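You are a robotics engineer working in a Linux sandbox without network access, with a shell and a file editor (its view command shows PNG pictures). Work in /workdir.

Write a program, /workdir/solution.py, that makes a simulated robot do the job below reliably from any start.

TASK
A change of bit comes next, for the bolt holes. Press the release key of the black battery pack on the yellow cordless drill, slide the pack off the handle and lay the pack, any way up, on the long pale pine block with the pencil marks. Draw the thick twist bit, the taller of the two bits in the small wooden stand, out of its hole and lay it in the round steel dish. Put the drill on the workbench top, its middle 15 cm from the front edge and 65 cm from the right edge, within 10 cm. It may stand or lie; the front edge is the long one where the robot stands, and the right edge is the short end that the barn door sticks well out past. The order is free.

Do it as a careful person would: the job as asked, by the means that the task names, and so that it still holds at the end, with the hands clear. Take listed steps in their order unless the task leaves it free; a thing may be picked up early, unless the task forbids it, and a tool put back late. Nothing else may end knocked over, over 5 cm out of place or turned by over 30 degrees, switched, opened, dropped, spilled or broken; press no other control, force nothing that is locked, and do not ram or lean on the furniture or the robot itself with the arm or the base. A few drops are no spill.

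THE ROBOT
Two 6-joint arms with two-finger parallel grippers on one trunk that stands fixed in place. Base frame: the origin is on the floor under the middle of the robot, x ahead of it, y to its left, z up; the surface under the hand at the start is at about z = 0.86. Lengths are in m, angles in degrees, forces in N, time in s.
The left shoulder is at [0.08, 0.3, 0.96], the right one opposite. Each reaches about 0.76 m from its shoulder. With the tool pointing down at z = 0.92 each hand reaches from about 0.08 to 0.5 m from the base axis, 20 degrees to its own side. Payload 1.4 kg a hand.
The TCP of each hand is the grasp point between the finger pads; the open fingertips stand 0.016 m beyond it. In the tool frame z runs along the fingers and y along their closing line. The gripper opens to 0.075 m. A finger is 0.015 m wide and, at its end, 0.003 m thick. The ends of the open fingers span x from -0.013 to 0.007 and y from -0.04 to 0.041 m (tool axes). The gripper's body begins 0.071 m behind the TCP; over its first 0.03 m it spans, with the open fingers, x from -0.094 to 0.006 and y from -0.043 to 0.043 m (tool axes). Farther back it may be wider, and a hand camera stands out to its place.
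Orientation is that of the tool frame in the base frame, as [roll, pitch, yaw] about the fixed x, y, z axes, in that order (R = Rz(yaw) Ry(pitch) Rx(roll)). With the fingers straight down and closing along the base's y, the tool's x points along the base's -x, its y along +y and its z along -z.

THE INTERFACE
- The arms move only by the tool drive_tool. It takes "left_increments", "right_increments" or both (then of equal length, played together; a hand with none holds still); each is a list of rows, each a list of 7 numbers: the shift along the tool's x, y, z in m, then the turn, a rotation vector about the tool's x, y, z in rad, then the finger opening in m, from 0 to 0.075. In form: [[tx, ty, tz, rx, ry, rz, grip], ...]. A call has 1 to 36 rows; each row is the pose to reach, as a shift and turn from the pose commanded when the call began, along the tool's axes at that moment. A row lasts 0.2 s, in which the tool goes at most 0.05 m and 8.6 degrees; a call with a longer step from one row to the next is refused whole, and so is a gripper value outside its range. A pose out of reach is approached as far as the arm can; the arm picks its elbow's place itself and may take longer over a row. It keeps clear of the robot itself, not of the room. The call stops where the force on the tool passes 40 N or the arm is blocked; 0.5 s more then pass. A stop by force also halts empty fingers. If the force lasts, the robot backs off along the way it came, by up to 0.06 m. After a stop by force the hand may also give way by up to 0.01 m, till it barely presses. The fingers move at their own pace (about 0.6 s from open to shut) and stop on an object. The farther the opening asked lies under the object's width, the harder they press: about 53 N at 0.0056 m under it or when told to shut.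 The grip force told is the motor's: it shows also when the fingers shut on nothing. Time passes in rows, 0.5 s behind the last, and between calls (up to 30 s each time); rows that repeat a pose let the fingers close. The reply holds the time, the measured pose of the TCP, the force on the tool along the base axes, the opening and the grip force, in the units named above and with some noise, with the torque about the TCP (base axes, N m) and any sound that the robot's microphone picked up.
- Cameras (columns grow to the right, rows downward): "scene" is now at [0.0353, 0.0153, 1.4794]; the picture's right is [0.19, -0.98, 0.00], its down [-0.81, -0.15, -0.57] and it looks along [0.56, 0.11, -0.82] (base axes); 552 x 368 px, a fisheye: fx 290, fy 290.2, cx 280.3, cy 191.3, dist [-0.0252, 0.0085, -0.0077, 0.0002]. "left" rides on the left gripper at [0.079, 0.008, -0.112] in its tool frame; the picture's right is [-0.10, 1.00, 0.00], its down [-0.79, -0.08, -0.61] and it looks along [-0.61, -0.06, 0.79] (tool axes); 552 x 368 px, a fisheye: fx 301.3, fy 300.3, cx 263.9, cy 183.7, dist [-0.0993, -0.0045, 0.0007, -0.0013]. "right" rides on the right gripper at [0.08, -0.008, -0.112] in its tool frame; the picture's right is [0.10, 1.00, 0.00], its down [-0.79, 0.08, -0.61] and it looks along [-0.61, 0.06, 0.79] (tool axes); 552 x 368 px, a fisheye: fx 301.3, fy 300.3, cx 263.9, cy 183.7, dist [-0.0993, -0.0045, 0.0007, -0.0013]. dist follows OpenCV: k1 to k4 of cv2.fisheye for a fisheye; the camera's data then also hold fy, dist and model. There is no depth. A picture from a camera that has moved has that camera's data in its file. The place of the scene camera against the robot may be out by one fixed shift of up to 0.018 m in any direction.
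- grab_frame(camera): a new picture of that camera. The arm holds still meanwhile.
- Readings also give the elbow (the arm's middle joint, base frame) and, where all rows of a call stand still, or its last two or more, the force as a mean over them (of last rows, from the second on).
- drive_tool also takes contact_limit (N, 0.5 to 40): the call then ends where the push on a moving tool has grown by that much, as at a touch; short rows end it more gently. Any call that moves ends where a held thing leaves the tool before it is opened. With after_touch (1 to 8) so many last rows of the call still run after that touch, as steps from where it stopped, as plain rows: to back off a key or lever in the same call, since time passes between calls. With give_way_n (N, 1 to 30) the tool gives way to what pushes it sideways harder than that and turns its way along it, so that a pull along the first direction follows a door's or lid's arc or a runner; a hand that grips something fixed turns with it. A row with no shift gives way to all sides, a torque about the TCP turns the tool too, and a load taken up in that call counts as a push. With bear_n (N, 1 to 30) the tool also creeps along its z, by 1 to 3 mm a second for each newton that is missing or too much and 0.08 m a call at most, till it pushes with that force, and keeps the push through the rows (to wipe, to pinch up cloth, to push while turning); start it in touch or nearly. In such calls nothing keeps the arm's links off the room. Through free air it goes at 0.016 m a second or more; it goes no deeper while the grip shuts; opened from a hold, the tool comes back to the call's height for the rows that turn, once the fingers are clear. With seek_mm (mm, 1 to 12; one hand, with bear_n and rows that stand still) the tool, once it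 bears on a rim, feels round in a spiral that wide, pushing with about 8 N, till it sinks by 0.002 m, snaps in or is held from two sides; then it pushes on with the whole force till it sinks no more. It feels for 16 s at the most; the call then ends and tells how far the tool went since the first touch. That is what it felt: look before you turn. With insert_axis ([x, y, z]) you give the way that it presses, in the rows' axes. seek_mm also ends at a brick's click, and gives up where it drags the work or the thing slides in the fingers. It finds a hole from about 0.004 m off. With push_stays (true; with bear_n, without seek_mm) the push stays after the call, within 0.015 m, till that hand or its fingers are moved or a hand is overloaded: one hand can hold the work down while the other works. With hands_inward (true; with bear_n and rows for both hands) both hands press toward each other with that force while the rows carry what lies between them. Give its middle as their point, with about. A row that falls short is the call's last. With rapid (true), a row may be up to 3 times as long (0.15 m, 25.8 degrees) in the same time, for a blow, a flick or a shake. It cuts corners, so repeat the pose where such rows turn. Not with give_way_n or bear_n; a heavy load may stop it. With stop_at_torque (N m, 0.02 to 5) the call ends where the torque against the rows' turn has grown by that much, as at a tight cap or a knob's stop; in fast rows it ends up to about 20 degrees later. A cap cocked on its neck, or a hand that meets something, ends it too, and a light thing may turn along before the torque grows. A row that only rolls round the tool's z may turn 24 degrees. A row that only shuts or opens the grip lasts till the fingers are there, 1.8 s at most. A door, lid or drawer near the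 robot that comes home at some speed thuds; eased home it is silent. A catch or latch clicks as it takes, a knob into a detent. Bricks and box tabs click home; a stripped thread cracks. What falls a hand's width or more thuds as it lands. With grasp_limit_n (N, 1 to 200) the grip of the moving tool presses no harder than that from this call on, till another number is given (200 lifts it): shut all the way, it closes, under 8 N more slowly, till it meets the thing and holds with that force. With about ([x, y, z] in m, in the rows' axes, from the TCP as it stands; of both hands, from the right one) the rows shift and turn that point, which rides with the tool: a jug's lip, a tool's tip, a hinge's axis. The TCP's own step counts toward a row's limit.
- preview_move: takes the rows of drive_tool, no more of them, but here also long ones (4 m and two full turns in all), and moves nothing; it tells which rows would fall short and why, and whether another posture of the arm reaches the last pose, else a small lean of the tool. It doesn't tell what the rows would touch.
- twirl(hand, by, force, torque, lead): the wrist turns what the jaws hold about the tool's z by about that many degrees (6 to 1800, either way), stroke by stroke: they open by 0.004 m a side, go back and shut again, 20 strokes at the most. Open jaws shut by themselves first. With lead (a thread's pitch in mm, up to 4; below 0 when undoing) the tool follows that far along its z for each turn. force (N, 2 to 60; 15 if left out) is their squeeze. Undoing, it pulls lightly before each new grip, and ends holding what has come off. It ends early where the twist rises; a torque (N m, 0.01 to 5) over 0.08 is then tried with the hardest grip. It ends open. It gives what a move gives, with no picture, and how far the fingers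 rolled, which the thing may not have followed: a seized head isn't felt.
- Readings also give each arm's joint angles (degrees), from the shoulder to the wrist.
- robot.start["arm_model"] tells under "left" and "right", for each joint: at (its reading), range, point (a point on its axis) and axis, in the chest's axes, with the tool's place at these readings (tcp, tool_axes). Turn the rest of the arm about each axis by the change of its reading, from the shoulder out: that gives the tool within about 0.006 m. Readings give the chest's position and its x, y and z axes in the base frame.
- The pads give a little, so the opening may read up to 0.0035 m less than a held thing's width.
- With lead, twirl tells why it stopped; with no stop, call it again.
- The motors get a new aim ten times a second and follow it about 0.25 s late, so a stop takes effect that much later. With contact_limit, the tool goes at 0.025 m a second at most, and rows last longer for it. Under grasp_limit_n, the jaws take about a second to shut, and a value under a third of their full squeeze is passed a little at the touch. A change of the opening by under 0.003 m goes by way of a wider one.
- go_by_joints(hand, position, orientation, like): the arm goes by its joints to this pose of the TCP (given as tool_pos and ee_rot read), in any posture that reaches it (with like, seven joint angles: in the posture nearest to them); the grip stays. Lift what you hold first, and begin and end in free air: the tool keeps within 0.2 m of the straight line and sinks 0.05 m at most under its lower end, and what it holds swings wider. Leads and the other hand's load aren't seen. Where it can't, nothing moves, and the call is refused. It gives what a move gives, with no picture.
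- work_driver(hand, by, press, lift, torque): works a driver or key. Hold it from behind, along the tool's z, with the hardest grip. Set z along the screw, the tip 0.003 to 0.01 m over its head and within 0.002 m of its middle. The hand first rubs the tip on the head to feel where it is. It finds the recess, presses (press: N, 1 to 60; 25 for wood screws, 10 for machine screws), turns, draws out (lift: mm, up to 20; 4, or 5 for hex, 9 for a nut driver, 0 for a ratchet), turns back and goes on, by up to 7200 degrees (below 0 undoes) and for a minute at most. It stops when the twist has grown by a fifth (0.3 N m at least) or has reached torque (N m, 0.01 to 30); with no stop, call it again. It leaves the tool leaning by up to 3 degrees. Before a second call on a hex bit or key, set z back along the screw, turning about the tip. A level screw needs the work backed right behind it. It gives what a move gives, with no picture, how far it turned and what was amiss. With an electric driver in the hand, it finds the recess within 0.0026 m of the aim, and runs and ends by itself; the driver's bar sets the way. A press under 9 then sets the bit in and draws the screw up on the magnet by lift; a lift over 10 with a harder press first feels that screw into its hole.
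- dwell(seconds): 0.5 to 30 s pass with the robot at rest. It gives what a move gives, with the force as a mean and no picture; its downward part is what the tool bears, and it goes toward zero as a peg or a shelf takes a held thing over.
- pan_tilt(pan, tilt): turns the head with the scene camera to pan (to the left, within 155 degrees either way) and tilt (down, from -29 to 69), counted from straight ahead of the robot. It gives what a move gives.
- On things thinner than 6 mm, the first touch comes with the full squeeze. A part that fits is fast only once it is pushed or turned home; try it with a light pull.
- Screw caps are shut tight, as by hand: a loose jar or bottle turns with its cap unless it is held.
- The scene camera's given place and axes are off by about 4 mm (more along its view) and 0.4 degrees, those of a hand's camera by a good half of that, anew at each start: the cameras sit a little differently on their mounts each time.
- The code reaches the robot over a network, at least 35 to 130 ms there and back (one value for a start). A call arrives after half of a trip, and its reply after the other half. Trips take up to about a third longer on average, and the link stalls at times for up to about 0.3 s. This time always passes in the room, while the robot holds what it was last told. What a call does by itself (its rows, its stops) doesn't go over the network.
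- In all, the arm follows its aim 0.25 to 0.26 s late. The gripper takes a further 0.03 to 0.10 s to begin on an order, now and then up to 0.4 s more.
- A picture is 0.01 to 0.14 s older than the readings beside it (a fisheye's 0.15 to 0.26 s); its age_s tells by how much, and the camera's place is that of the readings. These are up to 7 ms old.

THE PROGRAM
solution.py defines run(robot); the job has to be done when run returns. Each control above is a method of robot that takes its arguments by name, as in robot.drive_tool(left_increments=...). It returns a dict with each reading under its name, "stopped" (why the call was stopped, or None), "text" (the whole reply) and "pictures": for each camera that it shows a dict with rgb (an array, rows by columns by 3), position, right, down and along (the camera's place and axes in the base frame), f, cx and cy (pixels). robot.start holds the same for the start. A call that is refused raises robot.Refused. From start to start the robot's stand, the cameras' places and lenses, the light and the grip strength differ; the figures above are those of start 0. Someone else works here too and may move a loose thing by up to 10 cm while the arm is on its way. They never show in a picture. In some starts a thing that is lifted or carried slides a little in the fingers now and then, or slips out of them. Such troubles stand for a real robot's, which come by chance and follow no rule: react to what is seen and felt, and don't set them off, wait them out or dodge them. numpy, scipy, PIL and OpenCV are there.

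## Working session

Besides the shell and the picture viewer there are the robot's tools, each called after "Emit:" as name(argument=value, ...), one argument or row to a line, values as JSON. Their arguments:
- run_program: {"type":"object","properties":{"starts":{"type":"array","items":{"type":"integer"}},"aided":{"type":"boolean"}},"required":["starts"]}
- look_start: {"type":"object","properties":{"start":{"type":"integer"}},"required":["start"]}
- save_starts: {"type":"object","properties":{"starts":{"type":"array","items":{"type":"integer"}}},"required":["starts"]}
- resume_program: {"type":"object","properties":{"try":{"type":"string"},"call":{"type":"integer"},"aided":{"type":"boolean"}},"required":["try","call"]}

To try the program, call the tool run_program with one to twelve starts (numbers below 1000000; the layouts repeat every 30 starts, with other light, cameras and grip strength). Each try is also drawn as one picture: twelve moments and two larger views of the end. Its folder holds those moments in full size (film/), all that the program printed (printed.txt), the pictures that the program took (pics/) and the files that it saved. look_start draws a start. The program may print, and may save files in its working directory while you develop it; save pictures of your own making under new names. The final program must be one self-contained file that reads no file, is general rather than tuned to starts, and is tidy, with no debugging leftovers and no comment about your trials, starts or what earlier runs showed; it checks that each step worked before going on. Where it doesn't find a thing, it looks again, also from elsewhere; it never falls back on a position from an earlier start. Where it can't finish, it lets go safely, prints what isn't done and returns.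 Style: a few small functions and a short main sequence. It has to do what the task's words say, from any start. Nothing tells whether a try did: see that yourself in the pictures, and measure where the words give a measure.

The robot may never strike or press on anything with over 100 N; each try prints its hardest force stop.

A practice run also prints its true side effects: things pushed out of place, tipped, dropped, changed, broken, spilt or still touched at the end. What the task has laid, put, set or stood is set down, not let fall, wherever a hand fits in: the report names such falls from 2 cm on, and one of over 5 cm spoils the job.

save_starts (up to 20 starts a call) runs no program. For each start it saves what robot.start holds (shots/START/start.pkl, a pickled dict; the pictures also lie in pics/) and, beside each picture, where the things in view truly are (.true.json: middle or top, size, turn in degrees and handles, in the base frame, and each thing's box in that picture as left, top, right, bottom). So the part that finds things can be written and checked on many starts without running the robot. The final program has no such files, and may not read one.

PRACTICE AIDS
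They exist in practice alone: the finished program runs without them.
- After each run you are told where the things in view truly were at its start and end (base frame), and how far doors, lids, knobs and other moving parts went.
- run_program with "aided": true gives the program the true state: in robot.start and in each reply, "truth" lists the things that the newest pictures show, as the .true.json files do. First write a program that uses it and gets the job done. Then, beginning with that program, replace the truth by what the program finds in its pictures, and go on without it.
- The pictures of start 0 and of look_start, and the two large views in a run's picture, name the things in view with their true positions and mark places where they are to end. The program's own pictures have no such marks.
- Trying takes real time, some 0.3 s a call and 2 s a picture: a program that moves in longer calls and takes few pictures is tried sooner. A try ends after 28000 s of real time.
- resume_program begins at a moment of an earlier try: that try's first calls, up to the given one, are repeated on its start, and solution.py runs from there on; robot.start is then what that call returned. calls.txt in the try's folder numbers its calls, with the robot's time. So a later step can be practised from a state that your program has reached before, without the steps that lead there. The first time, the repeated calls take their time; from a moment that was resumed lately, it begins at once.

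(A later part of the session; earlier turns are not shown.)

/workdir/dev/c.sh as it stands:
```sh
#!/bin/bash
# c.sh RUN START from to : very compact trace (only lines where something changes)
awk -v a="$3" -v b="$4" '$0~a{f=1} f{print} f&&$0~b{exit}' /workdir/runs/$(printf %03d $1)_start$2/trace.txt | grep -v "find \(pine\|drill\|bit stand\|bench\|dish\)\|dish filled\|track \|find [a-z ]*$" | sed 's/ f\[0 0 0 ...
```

```bash
cd /workdir && cat src/d_arm.py src/z_dev.py
```

```text
# ---------------------------------------------------------------- one arm

DOWN = turn(Y, 180)                                  # the fingers straight down, the camera toward the robot
WIDE = 0.075                                         # the fingers' full opening
FULL_SQUEEZE = 0.008                                 # so far under a thing's width, the fingers press their hardest
NO_FORCE = np.zeros(3)
STIFFNESS = np.array([80, 80, 80, 30, 10, 10])       # of the joints, N m per radian
MOST_TRIM = np.array([0.02, 0.025, 0.025, 0.05, 0.04, 0.04])


def lean_of(vector, heading):
    return np.arctan2(vector @ heading, vector[2])


class Linkage:
    """The geometry of one arm."""

    def __init__(self, model, chest):
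        points = np.array(model["point"]) + chest
        tool = shift(np.array(model["tcp"]) + chest)
        tool[:3, :3] = np.array(model["tool_axes"]).T
        wrist = points[6] + tool[:3, 2] * ((points[5] - points[6]) @ tool[:3, 2])
        self.foot = np.r_[points[0, :2], points[1, 2]]
        self.lengths = norm(np.diff([self.foot, points[1], points[3], points[4], wrist], axis=0), axis=1)
        self.wrist = place(inv(tool), wrist)
        self.limits = np.radians(model["range"])[[0, 1, 3, 4, 5, 6]]
        self.limits[1:4] += (self.joints(tool)[1:4] - np.radians(model["at"])[[1, 3, 4]])[:, None]
        self.limits[4] -= np.pi / 2
        self.limits[2, 0] = np.radians(8)

    def joints(self, pose):
        offset, upper, fore, last = self.lengths
        wrist, along = place(pose, self.wrist), pose[:3, 2]
        heading = unit((wrist - self.foot) * [1, 1, 0])
        side = np.array([-heading[1], heading[0], 0])
        link = unit(along - side * (along @ side))
        span = wrist - last * link - self.foot - offset * heading
        stretch = (span @ span - upper ** 2 - fore ** 2) / (2 * upper * fore)
        elbow = np.arccos(np.clip(stretch, -1, 1)) - max(0, stretch - 1)
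        shoulder = lean_of(span, heading) - np.arctan2(fore * np.sin(elbow), upper + fore * np.cos(elbow))
        pitch = (lean_of(link, heading) - shoulder - elbow + np.pi) % (2 * np.pi) - np.pi
        across = np.cross(link, side)
        return np.array([np.arctan2(heading[1], heading[0]), shoulder, elbow, pitch,
                         np.arcsin(np.clip(along @ side, -1, 1)), np.arctan2(across @ pose[:3, 1], -across @ pose[:3, 0])])

    def frames(self, joints):
        """The tool's pose, and a point and the axis of each joint."""
        frame, points, axes = shift(self.foot), [], []
        reaches = self.lengths[:, None] * [X, Z, Z, Z]
        for angle, axis, reach in zip(joints, (Z, Y, Y, Y, -X, Z), (*reaches, 0 * Z, -self.wrist)):
            points.append(frame[:3, 3])
            axes.append(frame[:3, :3] @ axis)
            frame = frame @ spin(axis * angle) @ shift(reach)
        return frame, np.array(points), np.array(axes)

    def levers(self, joints):
        """Each joint's torque for a unit force at the tool, along x, y and z."""
        pose, points, axes = self.frames(joints)
        return np.cross(axes, pose[:3, 3] - points)

    def margin(self, joints):
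        """Degrees to the nearest end of a joint's range, or mm to the arm's full stretch if that is less."""
        stretch = 1000 * self.lengths[1:3].sum() * (1 - np.cos(joints[2] / 2))
        return min(stretch, np.degrees(np.minimum(joints - self.limits[:, 0], self.limits[:, 1] - joints).min()))


class Arm:
    """Moves one hand to true poses, pushing or bearing with a given force."""

    def __init__(self, robot, side):
        self.robot, self.side, self.reply, self.partner = robot, side, robot.start, None
        self.linkage = Linkage(robot.start["arm_model"][side], np.array(robot.start["chest position"]))
        outward = np.sign(self.linkage.foot[1])
        self.parking = shift([0.2, 0.5 * outward, BENCH_Z + 0.2]) @ turn(Z, 50 * outward) @ turn(Y, -30) @ DOWN
        self.command = self.goal = self.read_pose()
        self.error = np.zeros(6)          # the nudge from the pose as read to the true one
        self.trim = np.zeros(6)           # joint angles added to the aim, against friction and sag
        self.force = np.zeros(3)
        self.grip = self.gape = WIDE      # the opening asked for now, and the one for coming and going
        self.held, self.hold = None, None    # the thing in the hand, and its pose in the tool frame

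    def read_pose(self):
        pose = shift(self.reply[self.side + "_tool_pos"])
        pose[:3, :3] = Rotation.from_euler("xyz", self.reply[self.side + "_ee_rot"], degrees=True).as_matrix()
        return pose

    @property
    def pose(self):
        return nudge(self.read_pose(), self.error)

    @property
    def opening(self):
        return self.reply[self.side + "_opening"]

    @property
    def is_empty(self):
        return self.opening < self.grip + 0.002

    @property
    def bulk(self):
        return self.balls(self.pose, self.opening)

    def set_error(self, error):
        self.goal, self.error = nudge(nudge(self.goal, -self.error), error), error

    def joints(self, pose):
        return self.linkage.joints(nudge(pose, -self.error))

    def aim(self, pose, force):
        """The joint angles to ask for, so that the hand comes to the pose while it exerts the force."""
        joints = self.joints(pose)
        return joints + self.linkage.levers(joints) @ force / STIFFNESS if any(force) else joints

    def margin(self, pose, force=np.zeros(3)):
        return min(self.linkage.margin(self.joints(pose)), self.linkage.margin(self.aim(pose, force)))

    def before(self, pose, by):
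        """The pose by m short of this one, on a way that bends toward the robot as far as the arm's reach asks."""
        side = unit(np.cross(pose[:3, 3] - self.linkage.foot, Z))
        for lean in np.linspace(0, 4 * by, 5):
            backed_pose = backed(nudge(pose, np.r_[0, 0, 0, lean * side]), by)
            if self.margin(backed_pose) > 8:
                return backed_pose
        return backed(pose, by)

    def give(self, direction):
        """How far the hand yields along the direction, in m per N."""
        return ((self.linkage.levers(self.joints(self.goal)) @ direction) ** 2 / STIFFNESS).sum()

    def balls(self, pose, opening):
        """Balls that fill the hand and the arm."""
        hand = hand_balls(opening)
        _, points, axes = self.linkage.frames(self.joints(pose))
        links = np.vstack([np.linspace(points[1], points[2], 5, endpoint=False), np.linspace(points[2], points[3], 6)])
        motor = np.r_[points[4] + 0.055 * axes[4], 0.038]
        return np.vstack([np.c_[place(pose, hand[:, :3]), hand[:, 3]], motor, np.c_[links, [0.045] * len(links)]])

    def by_joints(self, poses):
        """The way through the poses on which each joint turns evenly."""
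        stops = [self.joints(pose) for pose in poses]
        legs = [np.linspace(a, b, int(np.ceil(np.abs((b - a) * [1, 1, 1, 0.5, 0.5, 0.5]).max() / 0.06)), endpoint=False)
                for a, b in zip(stops, stops[1:])]
        return [nudge(self.linkage.frames(joints)[0], self.error) for joints in np.vstack(legs)] + [poses[-1]]

    def drive(self, commands, pace):
        """Sends the commanded poses, with steps of pace m or less between them."""
        path = [self.command]
        for command in commands:
            start, step = path[-1], step_between(path[-1], command)
            count = int(max(norm(step[:3]) / pace, norm(step[3:]) / min(0.14, 4 * pace))) + 1
            path += [nudge(start, step * k / count) for k in range(1, count + 1)]
        path.append(path[-1])
        for first in range(1, len(path), 36):
            part, back = path[first:first + 36], inv(self.command)
            rows = [[*map(float, step_between(np.eye(4), back @ pose)), float(self.grip)] for pose in part]
            self.reply = self.robot.drive_tool(**{self.side + "_increments": rows})
            self.command = part[-1]
            self.check_move()

    def check_move(self):
        if self.reply["stopped"]:
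            for arm in (self, self.partner):
                arm.restart(self.reply)
            raise Trouble(self.reply["stopped"])
        if "out of reach" in self.reply["text"]:
            self.restart(self.reply)
            raise Trouble(f"a pose was out of the {self.side} hand's reach")
        if self.held is not None and self.is_empty:
            raise Trouble(f"the {self.side} hand lost the {self.held.name}")

    def restart(self, reply):
        """Goes on from the measured pose, as the robot does after a stop."""
        self.reply, self.trim, self.force = reply, np.zeros(6), NO_FORCE
        self.command, self.goal = self.read_pose(), self.pose

    def follow(self, poses, force=None, pace=0.04):
        """Goes through the poses, while the force changes evenly to the new one."""
        forces = np.linspace(self.force, self.force if force is None else force, len(poses) + 1)[1:]
        low, high = self.linkage.limits.T
        aims = [np.clip(self.aim(pose, push) + self.trim, low + 0.02, high - 0.02) for pose, push in zip(poses, forces)]
        self.goal, self.force = poses[-1], forces[-1]
        self.drive([self.linkage.frames(joints)[0] for joints in aims], pace)

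    def line(self, pose, force=None, pace=0.015):
        self.follow(straight(self.goal, pose, 0.9 * pace), force, pace)

    def settle(self, tolerance=0.003, most=0.015):
        """Takes out what friction and sag have left between the hand and its goal."""
        for _ in range(3):
            miss = step_between(self.pose, self.goal)
            if norm(miss[:3]) < tolerance and norm(miss[3:]) < 15 * tolerance:
                return
            self.trim = np.clip(self.trim + 0.8 * (self.joints(self.goal) - self.joints(self.pose)), -MOST_TRIM, MOST_TRIM)
            self.line(self.goal)
        if distance(self.pose, self.goal) > most:
            raise Trouble(f"the {self.side} hand did not get to its goal")

    def strain(self, direction, lead):
        """Aims lead m farther along the direction; what the hand cannot follow becomes force."""
        self.line(self.goal, self.force + direction * lead / self.give(direction), pace=0.006)
        gone = (self.pose - self.goal)[:3, 3] @ direction
        self.force = self.force - direction * gone / self.give(direction)
        self.goal = shift(direction * gone) @ self.goal

    def relax(self):
        """Takes the tension out of the arm, so that it does not spring when the fingers open."""
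        self.trim = np.zeros(6)
        for _ in range(3):
            before = self.pose
            self.follow([before], np.zeros(3), pace=0.012)
            if distance(before, self.pose) < 0.002:
                return

    def take_up(self, thing, hold):
        self.held, self.hold, thing.laid = thing, hold, False

    def give_up(self):
        """Notes where the held thing leaves the hand, and whether it was held to the end."""
        if self.held is not None:
            self.held.pose = self.held.last_pose = self.pose @ self.hold
            self.held.laid, self.held = not self.is_empty, None

        self.grip = opening
        self.drive([self.command], 0.01)

    def rest(self):
        self.reply = self.robot.dwell(seconds=0.5)


def straight(start, end, spacing):
    step = step_between(start, end)
    count = int(max(norm(step[:3]), 0.25 * norm(step[3:])) / spacing) + 1
    return [nudge(start, step * k / count) for k in range(1, count + 1)]




# ======== development only
import time as _tm, pickle as _pk, traceback as _tb
_LOG=[]; _N=[0]; _STATE={}
_SHORT={'cordless drill':'D','black battery pack':'P','3/8 inch twist bit':'B','steel parts dish':'dish','pine test block':'blk','bit stand':'st'}
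def note(kind,thing,view,camera,*vals,pose=None):
    _N[0]+=1
    f=lambda v: (f'{v:.2f}' if np.ndim(v)==0 else str((np.array(v[:3])*1000).round().astype(int))+str(np.degrees(v[3:]).round(1)))
    pose=thing.pose if pose is None else pose
    for a in _STATE['shop'].arms:
        if a.held is thing: pose=a.pose@a.hold
    at='' if pose is None else f'{pose[:3,3].round(3)} {Rotation.from_matrix(pose[:3,:3]).as_rotvec(degrees=True).round()}'
    print(f'[{_N[0]}]',kind,thing.name,at,*map(f,vals))
    _LOG.append(dict(note=kind,n=_N[0],thing=thing.name,nsol=len(thing.solids),pose=pose,camera=camera,cam0=view.camera,hidden=view.hidden,vals=vals,arms={a.side:(a.pose,a.held and a.held.name,a.hold) for a in _STATE['shop'].arms},things={t.name:(t.pose,len(t.solids)) for t in _STATE['shop'].standing()}))
    im=np.ascontiguousarray((255*(view.picture['rgb'][...,::-1]/255.)**.6).astype(np.uint8))
    for t,p in [(thing,pose)]+[(t,t.pose) for t in _STATE['shop'].standing() if t is not thing]:
        if p is not None:
            for u in view.project(view.in_sight(t,p,camera)[0],camera): cv2.circle(im,(int(u[0]+.5),int(u[1]+.5)),0,(0,255,0) if t is thing else (255,255,0),-1)
    if view.camera[2,3]<1.35: im=np.ascontiguousarray(im[::-1,::-1])
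    cv2.putText(im,f'{_N[0]} {kind} {thing.name}',(3,14),0,.5,(0,255,255),1)
    cv2.imwrite(f'n{_N[0]:03d}.png',im)
class _Spy:
    def __init__(s,r): s._r=r; s.start=r.start; s.Refused=r.Refused; s._n=0; s._last={}
    def __getattr__(s,name):
        def call(**kw):
            if DEV.get('weak') and 'left_increments' in kw and _STATE['shop'].left.gape==WIDE: kw['grasp_limit_n']=DEV['weak']
            t0=_tm.time(); rep=getattr(s._r,name)(**kw); s._n+=1; _STATE[name]=_STATE.get(name,0)+_tm.time()-t0
            _LOG.append(dict(call=name,n=s._n,kw=kw,rep=rep))
            o=''
            if name=='drive_tool':
                side='left' if 'left_increments' in kw else 'right'
                a=getattr(_STATE['shop'],side); a.reply=rep; e=step_between(a.goal,a.pose)
                o=f" #{s._n} t{rep['t']:.0f} {side[0]} {a.pose[:3,3].round(3)} e{(e[:3]*1000).round().astype(int)}{np.degrees(e[3:]).round().astype(int)} f{a.force.round().astype(int)} F{np.round(rep[side+'_ft_force']).astype(int)} o{rep[side+'_opening']*1000:.1f}"
            for t in rep.get('truth') or []:
                k=_SHORT.get(t['name']); v=np.r_[np.array(t.get('centre',[0,0,0]))*1000,t.get('yaw',0),t.get('tilt',0)]
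                if k and (k not in s._last or np.abs(v-s._last[k]).max()>1.5): s._last[k]=v; o+=f' {k}{v.round().astype(int)}'
            extra=[l for l in rep['text'].split('\n') if not l.startswith(('t:','left_','right_','chest','head','left joints','right joints','taken','stops so far'))]
            if extra or rep['stopped']: o+=f" !{rep['stopped'] or ''} {extra}"
            if o: print(' '.join(o.split()).replace('[ ','['))
            return rep
        return call
DEV={}; _DEV0={}
_follow=Arm.follow
_R=np.random.default_rng(); _left={}
def _dropping(self,poses,force=None,pace=0.04):
    k={0.034:'bit',WIDE:'pack'}.get(self.gape)
    if self.grip<self.gape and DEV.get(k):
        if k not in _left: _left[k]=_R.uniform(*DEV[k][0]); print('Drop planned',k,round(_left[k],3))
        d=np.cumsum([distance(a,b) for a,b in zip([self.goal]+poses,poses)])
        if d[-1]>_left[k]:
            n=int((d<_left.pop(k)).sum())+1; DEV[k].pop(0)
            _follow(self,poses[:n],force,pace)
            g=self.grip; h,self.held=self.held,None; self.set_grip(min(self.opening+0.012,WIDE)); self.set_grip(g); self.held=h
            if self.is_empty: raise Trouble('dev drop')
            print('Slid only'); poses=poses[n-1:]
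        else: _left[k]-=d[-1]
    _follow(self,poses,force,pace)
_jobs=open_jobs
def open_jobs(shop):
    jobs=_jobs(shop)
    for n,f in (('stand',move_bit),('dish',move_bit),('drill',move_drill),('drill2',move_pack),('block',move_pack)):
        if jobs and jobs[0][1] is f and n in DEV.get('fake',[]):
            DEV['fake'].remove(n); t=getattr(shop,n.strip('2')); a=_R.uniform(*{'stand':(45,200),'dish':(150,330),'drill':(90,270),'drill2':(-30,30),'block':(-30,200)}[n]); d=_R.uniform(.03,.1)
            t.pose=shift(place(turn(Z,a),d*X))@t.pose; print('Fake',n,round(a),round(d,3)); break
    return [j for j in jobs if j[1].__name__ not in DEV.get('skip',())]
Arm.follow=_dropping
_run=run; _init=Shop.__init__
def _new(self,robot): _STATE['shop']=self; _init(self,robot); DEV.get('init',id)(self)
Shop.__init__=_new
def run(robot):
    import builtins,sys,copy
    _STATE.setdefault('shop',None); DEV.update(copy.deepcopy(_DEV0.setdefault(0,copy.deepcopy(DEV)))); _left.clear(); _LOG.clear(); _N[0]=0
    out=open('trace.txt','w'); tail=[]
    def p(*a,**k):
        builtins.print(*a,file=out,flush=True)
        if sys._getframe(1).f_code.co_name not in('call','note') and isinstance(a[0],str) and a[0][:1].isupper(): tail.append(' '.join(map(str,a)))
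    globals()['print']=p
    t0=_tm.time()
    try: _run(_Spy(robot))
    except Exception: tail.append(_tb.format_exc()[-600:]); builtins.print(_tb.format_exc(),file=out,flush=True)
    p('times',round(_tm.time()-t0),round(_tm.process_time()),{k:round(v) for k,v in _STATE.items() if k!='shop'})
    _pk.dump([robot.start]+_LOG,open('log.pkl','wb')); builtins.print('\n'.join(tail[-12:]))
```

```bash
cd /workdir && dev/c.sh 33 12 "Drop planned bit .38" "best move the drill" | head -80
```

```text
(no output)
```

```bash
cd /workdir && grep -n "Drop planned\|Setback\|^best\|^take\|dish filled\|All done" runs/033_start12/trace.txt | cut -c1-100 | head -50; tail -2 solution.py
```

```text
10:dish filled 0.0
11:dish filled 0.0
12:best take the bit 12.5
13:take bit stand right [[-0.34, 0.0, 0.94, 0.0], [0.0, 1.0, 0.0, 0.05], [-0.94, 0.0, -0.34, 0.08]]
24:Drop planned bit 0.026
31:best lay the thick bit down -13.9
32:Drop planned bit 0.383
36:Setback: dev drop
45:dish filled 0.16
54:dish filled 0.18
58:dish filled 0.18
59:best pick up the thick bit -11.0
60:take thick bit right [[0.13, 0.97, 0.22, -0.0], [-0.48, 0.26, -0.84, 0.01], [-0.87, -0.0, 0.5, 0.
78:best lay the thick bit down 2.6
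100:dish filled 0.35
101:dish filled 0.35
102:best move the drill -3.9
104:take drill left [[0.3, -0.5, 0.81, -0.0], [-0.94, 0.0, 0.34, 0.04], [-0.17, -0.87, -0.47, 0.04]]
131:dish filled 0.35
132:dish filled 0.35
133:best take off the pack 0.5
134:take drill left [[-0.77, 0.0, 0.64, -0.01], [0.0, 1.0, 0.0, 0.12], [-0.64, 0.0, -0.77, 0.12]]
149:Drop planned pack 0.107
151:take drill right [[0.37, -0.5, 0.78, -0.0], [-0.91, 0.0, 0.42, 0.04], [-0.21, -0.87, -0.45, 0.04
177:best lay the pack down 25.1
181:Setback: dev drop
199:dish filled 0.35
200:dish filled 0.35
201:best pick up the pack 7.9
202:take pack left [[0.77, 0.0, -0.64, 0.0], [0.0, -1.0, 0.0, -0.0], [-0.64, -0.0, -0.77, 0.04]]
214:best lay the pack down 25.9
232:dish filled 0.35
233:dish filled 0.35
234:All done.

DEV.update(dict(bit=[(.02,.045),(.36,.44)],pack=[(.085,.12)]))
```

```bash
cd /workdir && sed -n 24,101p runs/033_start12/trace.txt | grep -v "find \(pine\|drill\|bit stand\|bench\|dish\)" | sed 's/ f\[0 0 0\]//; s/  */ /g; s/\b0\.\([0-9]\)/.\1/g; s/ F\[[^]]*\]//' | cut -c1-150
```

```text
Drop planned bit .026
#22 t44 r [.587 -.067 .942] e[0 0 0][0 0 0] o8.6
#23 t46 r [.585 -.069 .953] e[-2 -1 -16][-1 1 0] o8.6 B[578 -63 942 -180 2] st[578 -110 877 -89 0]
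#24 t47 r [.585 -.069 .953] e[-2 -1 -15][-1 1 0] o20.5 B[576 -64 933 -180 0]
#25 t48 r [.586 -.068 .955] e[-2 0 -14][-1 1 0] o8.3
Slid only
#26 t51 r [.586 -.068 .99 ] e[-2 -1 -17][-1 2 0] o8.3 B[576 -63 968 -180 1]
best lay the thick bit down -13.9
Drop planned bit .383
#27 t58 r [.514 -.288 .987] e[-2 -1 -1][-1 0 0] o8.3 B[507 -265 982 162 84]
#28 t59 r [.513 -.287 .988] e[-3 0 0][0 0 0] o20.5 B[554 -273 887 -12 73] ! ['heard: thud']
#29 t60 r [.516 -.288 .988] e[0 0 0][0 0 0] o0.0
Setback: dev drop
#30 t61 r [.516 -.287 .988] e[0 0 0][0 0 0] o0.0
#31 t62 r [.516 -.287 .988] e[0 1 0][0 0 0] o33.9
#32 t65 r [.493 -.305 1.043] e[1 0 -8][0 1 0] o33.9
#33 t68 r [.2 -.499 1.06 ] e[0 1 0][0 0 0] o33.9
dish filled .16
[14] seat bit stand [ .588 -.112 .86 ] [0. 0. 2.] .42
[15] find thick bit 
[16] find thick bit .52 .48 .47
[17] find thick bit .52 .41
dish filled .18
[22] seat bit stand [ .588 -.114 .86 ] [0. 0. 2.] .39
[23] find thick bit 
[24] find thick bit [ .567 -.297 .893] [90. 10. 10.] .62 .60 .58
dish filled .18
best pick up the thick bit -11.0
take thick bit right [[.13, .97, .22, -.0], [-.48, .26, -.84, .01], [-.87, -.0, .5, .01]]
#40 t88 r [.529 -.262 .998] e[-2 0 3][0 0 0] o33.9
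[25] sight thick bit [ .566 -.293 .892] [90. 5. 5.] .36 [2 5 0][-1.2 -1.4 3. ]
#43 t93 r [.551 -.282 .949] e[0 2 6][0 -1 1] o33.9
#44 t94 r [.551 -.285 .943] e[0 -1 -1][0 0 0] o33.9
[26] sight thick bit [ .563 -.291 .892] [87. 3. 3.] .38 [2 1 2][.5 1.7 .4]
#47 t98 r [.551 -.286 .931] e[0 -2 -4][0 1 0] o33.9
#48 t99 r [.552 -.285 .931] e[1 -1 -5][0 0 0] o33.9
#49 t100 r [.551 -.285 .932] e[0 -1 -4][0 0 0] o33.9
#50 t101 r [.549 -.285 .932] e[-2 -1 -4][0 1 0] o33.9
#51 t103 r [.561 -.302 .915] e[0 3 11][0 -1 0] o33.9
#52 t104 r [.562 -.304 .908] e[1 1 4][0 -1 0] o33.9
#53 t105 r [.562 -.304 .908] e[1 1 4][0 -1 0] o33.9
#54 t106 r [.563 -.305 .907] e[2 -1 4][0 0 0] o33.9 B[554 -274 888 -10 75] dish[535 -259 882 -180 2]
#55 t107 r [.569 -.311 .9 ] e[4 1 7][0 -1 0] o33.9 B[558 -280 894 -2 86] dish[538 -265 893 -177 15]
#58 t110 r [.571 -.311 .901] e[7 0 7][0 -2 0] o8.6 B[563 -282 894 -4 85] dish[540 -265 892 179 15]
#59 t111 r [.572 -.31 .901] e[0 1 1][0 0 0] o8.6
#60 t113 r [.562 -.299 .938] e[-3 0 -12][0 2 0] o8.6 B[553 -273 930 -3 85] dish[539 -263 880 176 0]
best lay the thick bit down 2.6
#61 t116 r [.524 -.239 .981] e[0 -1 -6][0 1 0] o8.6 B[499 -219 973 27 82]
[27] sight dish [ .544 -.26 .86 ] [ 0. 0. -5.] .49 [-2 -4 -1][ 2.2 -.5 -2.3]
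#64 t120 r [.56 -.27 .942] e[-3 0 0][0 0 0] o8.6 B[534 -245 934 28 81]
#65 t121 r [.563 -.27 .943] e[0 0 1][0 0 0] o8.6 B[538 -245 935 27 80]
[28] sight dish [ .545 -.262 .86 ] [ 0. 0. -5.] .44 [0 0 2][-.2 .2 .4]
#68 t126 r [.568 -.269 .916] e[4 3 14][1 -1 1] o8.6 B[542 -244 910 34 85]
#69 t128 r [.568 -.27 .906] e[5 2 4][1 -1 0] o8.6 B[542 -245 904 42 90]
#70 t128 r [.567 -.27 .903] e[4 2 1][1 -1 0] o8.6 B[542 -245 902 44 92]
#71 t129 r [.565 -.271 .901] e[1 1 -1][0 0 -1] o8.6 B[539 -246 900 45 94] dish[541 -260 881 180 1]
dish[542 -260 881 -180 1]
#74 t132 r [.564 -.271 .902] e[-1 1 1][0 0 0] o8.6
#75 t133 r [.564 -.271 .902] e[-1 0 1][0 0 0] o33.6 B[538 -246 887 61 107]
#76 t135 r [.533 -.246 .949] e[-1 -1 -9][0 1 0] o33.6
#77 t136 r [.533 -.247 .949] e[0 -1 0][0 0 0] o33.6
#78 t137 r [.533 -.247 .949] e[0 -1 0][0 0 0] o33.6
#79 t140 r [.504 -.221 .999] e[0 0 -9][0 1 0] o33.6
#80 t145 r [.201 -.501 1.061] e[1 -1 1][0 0 0] o33.6
dish filled .35
dish filled .35
```

```bash
cd /workdir && cat src/a_geom.py src/b_shapes.py
```

```text
"""Takes the pack off the cordless drill, lays the thick bit in the dish and puts the drill in its place.

Things are found by fitting simple solid models to the edges in the pictures: the scene camera tells
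where they are, and the hand's camera tells where the hand truly is against them. The arms are soft,
so loads and pushes are made by aiming beyond the pose that is wanted.
"""
import collections
import functools
import itertools
import operator

import cv2
import numpy as np
from scipy.spatial import ConvexHull
from scipy.spatial.transform import Rotation

BENCH_Z = 0.86
X, Y, Z = np.eye(3)
norm, inv = np.linalg.norm, np.linalg.inv
score_of = operator.itemgetter(0)
rng = np.random.default_rng(0)


class Trouble(Exception):
    """A step did not work out; it may be tried again after a new look."""


# ---------------------------------------------------------------- poses (4 x 4 matrices)

def unit(v):
    return v / (norm(v, axis=-1, keepdims=True) + 1e-12)


def shift(offset):
    pose = np.eye(4)
    pose[:3, 3] = offset
    return pose


def spin(vector):
    pose = np.eye(4)
    pose[:3, :3] = cv2.Rodrigues(np.asarray(vector, float))[0]
    return pose


def turn(axis, degrees):
    return spin(axis * np.radians(degrees))


def backed(pose, by):
    return pose @ shift(-by * Z)


def place(pose, points):
    return np.asarray(points) @ pose[:3, :3].T + pose[:3, 3]


def nudge(pose, step):
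    """The pose shifted by step[:3] and turned about its own origin by step[3:], in base axes."""
    moved = spin(step[3:]) @ pose
    moved[:3, 3] = pose[:3, 3] + step[:3]
    return moved


def step_between(start, end):
    rotation = Rotation.from_matrix(end[:3, :3] @ start[:3, :3].T)
    return np.r_[end[:3, 3] - start[:3, 3], rotation.as_rotvec()]


def distance(start, end):
    return norm(end[:3, 3] - start[:3, 3])


def slant(pose):
    """The angle between the upright and the nearest of the pose's axes."""
    return np.arccos(min(np.abs(pose[2, :3]).max(), 1))
# ---------------------------------------------------------------- shapes of the things

COLOURS = ("yellow", "dark", "steel", "wood", "pale", "shade", "new", "any")


class Solid:
    """A convex piece of one colour; one that lies inside a vessel shows only through the vessel's mouth."""

    def __init__(self, corners, colour, mouth=None):
        self.corners, self.colour, self.mouth = np.array(corners, float), colour, mouth
        self.middle = self.corners.mean(0)
        hull = ConvexHull(self.corners)
        self.faces = hull.equations
        self.planes = np.unique(self.faces.round(5), axis=0)
        self.edges = np.array([(ends[k - 1], ends[k - 2], face, others[k])
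                               for face, (ends, others) in enumerate(zip(hull.simplices, hull.neighbors))
                               for k in range(3) if others[k] > face])

    def rim(self, eye, spacing):
        """Points on the outline as seen from eye, and their outward normals."""
        facing = self.faces @ np.r_[eye, 1] > 0
        edges = self.edges[facing[self.edges[:, 2]] != facing[self.edges[:, 3]]]
        starts = self.corners[edges[:, 0]]
        runs = self.corners[edges[:, 1]] - starts
        lengths = norm(runs, axis=1)
        marks = np.arange(spacing / 2, lengths.sum() - 1e-9, spacing)
        which = np.searchsorted(lengths.cumsum(), marks)
        points = starts[which] + unit(runs[which]) * (lengths.cumsum()[which] - marks)[:, None]
        normals = unit(np.cross(runs[which], points - eye))
        return points, normals * np.sign(((points - self.middle) * normals).sum(1))[:, None]

    def entry(self, eye, points):
        """Where the sight lines enter, as a share of the way to their points (inf for a miss)."""
        slopes = (points - eye) @ self.planes[:, :3].T + 1e-12
        shares = -(self.planes @ np.r_[eye, 1]) / slopes
        enter = np.where(slopes < 0, shares, -np.inf).max(1)
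        leave = np.where(slopes > 0, shares, np.inf).min(1)
        return np.where((enter < leave) & (leave > 0), enter, np.inf)

    def gap(self, points):
        return (points @ self.planes[:, :3].T + self.planes[:, 3]).max(-1)


def box(xs, ys, zs, colour, bevel=0.0):
    corners = np.array(list(itertools.product(xs, ys, zs)))
    inward = bevel * np.sign(corners.mean(0) - corners)
    return Solid(np.unique(np.vstack([corners + inward * (1 - axis) for axis in (X, Y, Z)]), axis=0), colour)


RING = [(np.cos(a), np.sin(a)) for a in np.arange(20) * np.pi / 10]


def turned(profile, colour, y=0.0, mouth=None):
    """A round piece about an upright axis; the profile lists (height, radius)."""
    return Solid([(r * c, y + r * s, z) for z, r in profile for c, s in RING], colour, mouth)


def oval_bar(stations):
    """A bar along y; each station is (y, z, half width, half height)."""
    return Solid([(a * c, y, z + b * s) for y, z, a, b in stations for c, s in RING], "dark")


# In the drill's frame y runs from the head to the pack and z toward the chuck,
# which is also the way that the pack slides off.
HEAD_Y = -0.072
DRILL_MIDDLE = np.array([0, 0, 0.058])
HANDLE = np.array([(-0.038, 0.046, 0.016, 0.023), (-0.01, 0.045, 0.018, 0.024),
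                   (0.055, 0.031, 0.019, 0.025), (0.087, 0.03, 0.018, 0.024)])
DRILL = [
    turned([(0.017, 0.03), (0.092, 0.031)], "yellow", HEAD_Y),                 # motor
    turned([(0, 0.023), (0.008, 0.029), (0.017, 0.03)], "dark", HEAD_Y),       # end cap
    turned([(0.092, 0.029), (0.12, 0.026)], "steel", HEAD_Y),                  # gearbox
    turned([(0.12, 0.026), (0.144, 0.025)], "dark", HEAD_Y),                   # collar
    turned([(0.15, 0.021), (0.187, 0.021), (0.204, 0.013)], "dark", HEAD_Y),   # chuck
    turned([(0.204, 0.005), (0.245, 0.005)], "steel", HEAD_Y),                 # bit in the chuck
    turned([(0.244, 0.0175), (0.259, 0.0175)], "steel", HEAD_Y),
    box((-0.014, 0.014), (-0.047, -0.027), (0.068, 0.096), "yellow", 0.003),   # lamp
    box((-0.007, 0.007), (-0.027, -0.002), (0.06, 0.084), "dark"),             # trigger
    *(oval_bar(HANDLE[k:k + 2]) for k in range(len(HANDLE) - 1)),
    box((-0.035, 0.035), (0.085, 0.106), (0.003, 0.097), "dark", 0.003),       # foot
]
PACK = [
    box((-0.037, 0.037), (-0.022, 0.022), (-0.0565, 0.0565), "dark", 0.002),
    box((-0.013, 0.013), (-0.03, -0.021), (0.0375, 0.0545), "dark"),           # release key
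    box((-0.021, 0.021), (-0.03, -0.021), (-0.052, 0.021), "dark"),            # tongue
]
PACK_SEAT = shift([0, 0.127, 0.0655])
SEATED_PACK = [Solid(place(PACK_SEAT, solid.corners), "dark") for solid in PACK]
BLOCK_HEIGHT = 0.038
BLOCK = [box((-0.135, 0.135), (-0.0445, 0.0445), (0, BLOCK_HEIGHT), "pale")]
BIT = [turned([(-0.065, 0.0048), (0.065, 0.0048)], "new")]
BIT_SEAT = shift([0, 0.048, 0.073])
STAND = [
    box((-0.03, 0.03), (-0.075, 0.075), (0.033, 0.034), "pale"),
    box((-0.03, 0.03), (-0.075, 0.075), (0, 0.033), "wood"),
    turned([(0.034, 0.002), (0.103, 0.002)], "any"),                           # the thin bit
    turned([(0.034, 0.006), (0.0345, 0.006)], "shade", -0.048),                # the empty hole
]
SEATED_BIT = [turned([(0.034, 0.0048), (0.138, 0.0048)], "any", BIT_SEAT[1, 3])]
DISH_MOUTH = turned([(0.04, 0.0705), (0.0405, 0.0705)], "steel")
DISH = [
    DISH_MOUTH,
    turned([(0.002, 0.0545), (0.003, 0.0545)], "steel", mouth=DISH_MOUTH),     # floor
    turned([(0.039, 0.075), (0.04, 0.075)], "any"),                            # rim
    turned([(0, 0.056), (0.039, 0.072)], "shade"),
]
# The bench's origin is the front right corner of its top.
BENCH_LENGTH, BENCH_THICKNESS = 1.9, 0.06
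BENCH = [
    box((0, 0.6), (0, BENCH_LENGTH), (-0.001, 0), "wood"),
    box((0, 0.6), (0, BENCH_LENGTH), (-BENCH_THICKNESS, -0.001), "shade"),
]


FINGER = np.array([(0.009, 0, 0.015), (0.009, 0.003, 0.015), (-0.007, 0, 0.018), (-0.007, 0.003, 0.018),
                   (0.01, 0, -0.07), (0.008, 0.025, -0.07), (0.008, 0.025, -0.056),
                   (-0.08, 0, -0.07), (-0.08, 0.02, -0.07)])


def hand_hulls(opening):
    """The corners of the two fingers and of the gripper's body, in the tool frame."""
    body = np.array(list(itertools.product((-0.097, 0.008), (-0.048, 0.048), (-0.11, -0.062))))
    return [(FINGER + Y * opening / 2) * [1, side, 1] for side in (1, -1)] + [body]


FINGER_BALLS = np.array([(0.003, 0.002, 0.012, 0.004), (-0.008, 0.002, 0.012, 0.004), (0.002, 0.004, -0.003, 0.005),
                         (-0.014, 0.004, -0.003, 0.005), (0.002, 0.005, -0.018, 0.006), (-0.027, 0.005, -0.018, 0.006),
                         (0, 0.009, -0.035, 0.009), (-0.038, 0.009, -0.035, 0.009), (-0.004, 0.013, -0.058, 0.013),
                         (-0.03, 0.012, -0.058, 0.012), (-0.06, 0.011, -0.06, 0.011), (-0.087, 0.011, -0.066, 0.011)])
BODY_BALLS = np.array([(x, y, -0.072, 0.011) for x in (-0.002, -0.03, -0.06, -0.087) for y in (-0.036, -0.012, 0.012, 0.036)]
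                      + [(-0.044, 0, -0.11, 0.035), (-0.044, 0, -0.165, 0.04)]
                      + [(0.083, 0, -0.118, 0.018), (0.05, 0, -0.125, 0.008), (0.02, 0, -0.125, 0.008)])


def hand_balls(opening):
    """Balls (x, y, z, radius) in the tool frame that fill the fingers, the gripper's body and its camera."""
    finger = FINGER_BALLS + [0, opening / 2, 0, 0]
    return np.vstack([finger, finger * [1, -1, 1, 1], BODY_BALLS])


def outline(solids, eye, spacing):
    """The visible borders of a shape: points, outward normals, and the number of each one's solid."""
    found = []
    for number, solid in enumerate(solids):
        points, normals = solid.rim(eye, spacing)
        seen = np.ones(len(points), bool)
        for other in solids:
            if solid.mouth is not None:
                seen = np.isfinite(solid.mouth.entry(eye, points))
            elif other.colour != solid.colour:
                seen &= other.entry(eye, points - 0.0003 * normals) > 1 - 0.001 / norm(solid.middle - eye)
            elif other is not solid and other.mouth is None:
                seen &= np.isinf(other.entry(eye, points + 0.0015 * normals))
        found.append((points[seen], normals[seen], np.full(seen.sum(), number)))
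    return [np.concatenate(column) for column in zip(*found)]


class Thing:
    """A shape with its pose, the turns about the upright that look different, and the ways in which it can rest."""

    def __init__(self, name, solids, yaws=(0,), rests=(np.eye(4),), proof=0.29):
        self.name, self.solids, self.yaws, self.rests, self.pose = name, solids, yaws, rests, None
        self.proof = proof                # the support that a hand's picture has to give to its outline

    def corners(self, pose):
        return place(pose, np.vstack([solid.corners for solid in self.solids]))

    def resting(self, rest, spot):
        """The pose in which the thing, turned as rest, stands with its first solid over the spot."""
        return shift(spot - np.r_[place(rest, self.solids[0].middle)[:2], self.corners(rest)[:, 2].min()]) @ rest

    def gap(self, points):
        """About how far these points of the room are from the thing."""
        local = place(inv(self.pose), points)
        return np.min([solid.gap(local) for solid in self.solids], axis=0)

    def is_under(self, points):
        """Whether these points lie over the thing's first solid, by 1 cm or more."""
        first = self.solids[0]
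        sides = ConvexHull(place(self.pose, first.corners)[:, :2]).equations
        return (points[..., :2] @ sides[:, :2].T + sides[:, 2]).max(-1) < -0.01

    def borders(self, pose, eye):
        """Outline points and normals in the base frame, some six pixels apart."""
        local = place(inv(pose), eye)
        points, normals, _ = outline(self.solids, local, 0.02 * norm(local - self.solids[0].middle))
        return place(pose, points), normals @ pose[:3, :3].T


class Part(Thing):
    """A thing that is seated in a host at first, where the given solids show of it, and is to end at the given level."""

    def __init__(self, name, solids, yaws, rests, host, showing, level, play):
        super().__init__(name, solids, yaws, rests)
        self.host, self.level, self.play = host, level, play
        self.bare_host, self.showing = host.solids, Thing(name, showing)
        self.last_pose = None             # where it was last seen or let go, once a hand has had it
        self.laid = False                 # whether a hand set it down there
        self.set_seated(True)

    def set_seated(self, seated):
        self.seated = seated
        self.host.solids = self.bare_host + (self.showing.solids if seated else [])
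```

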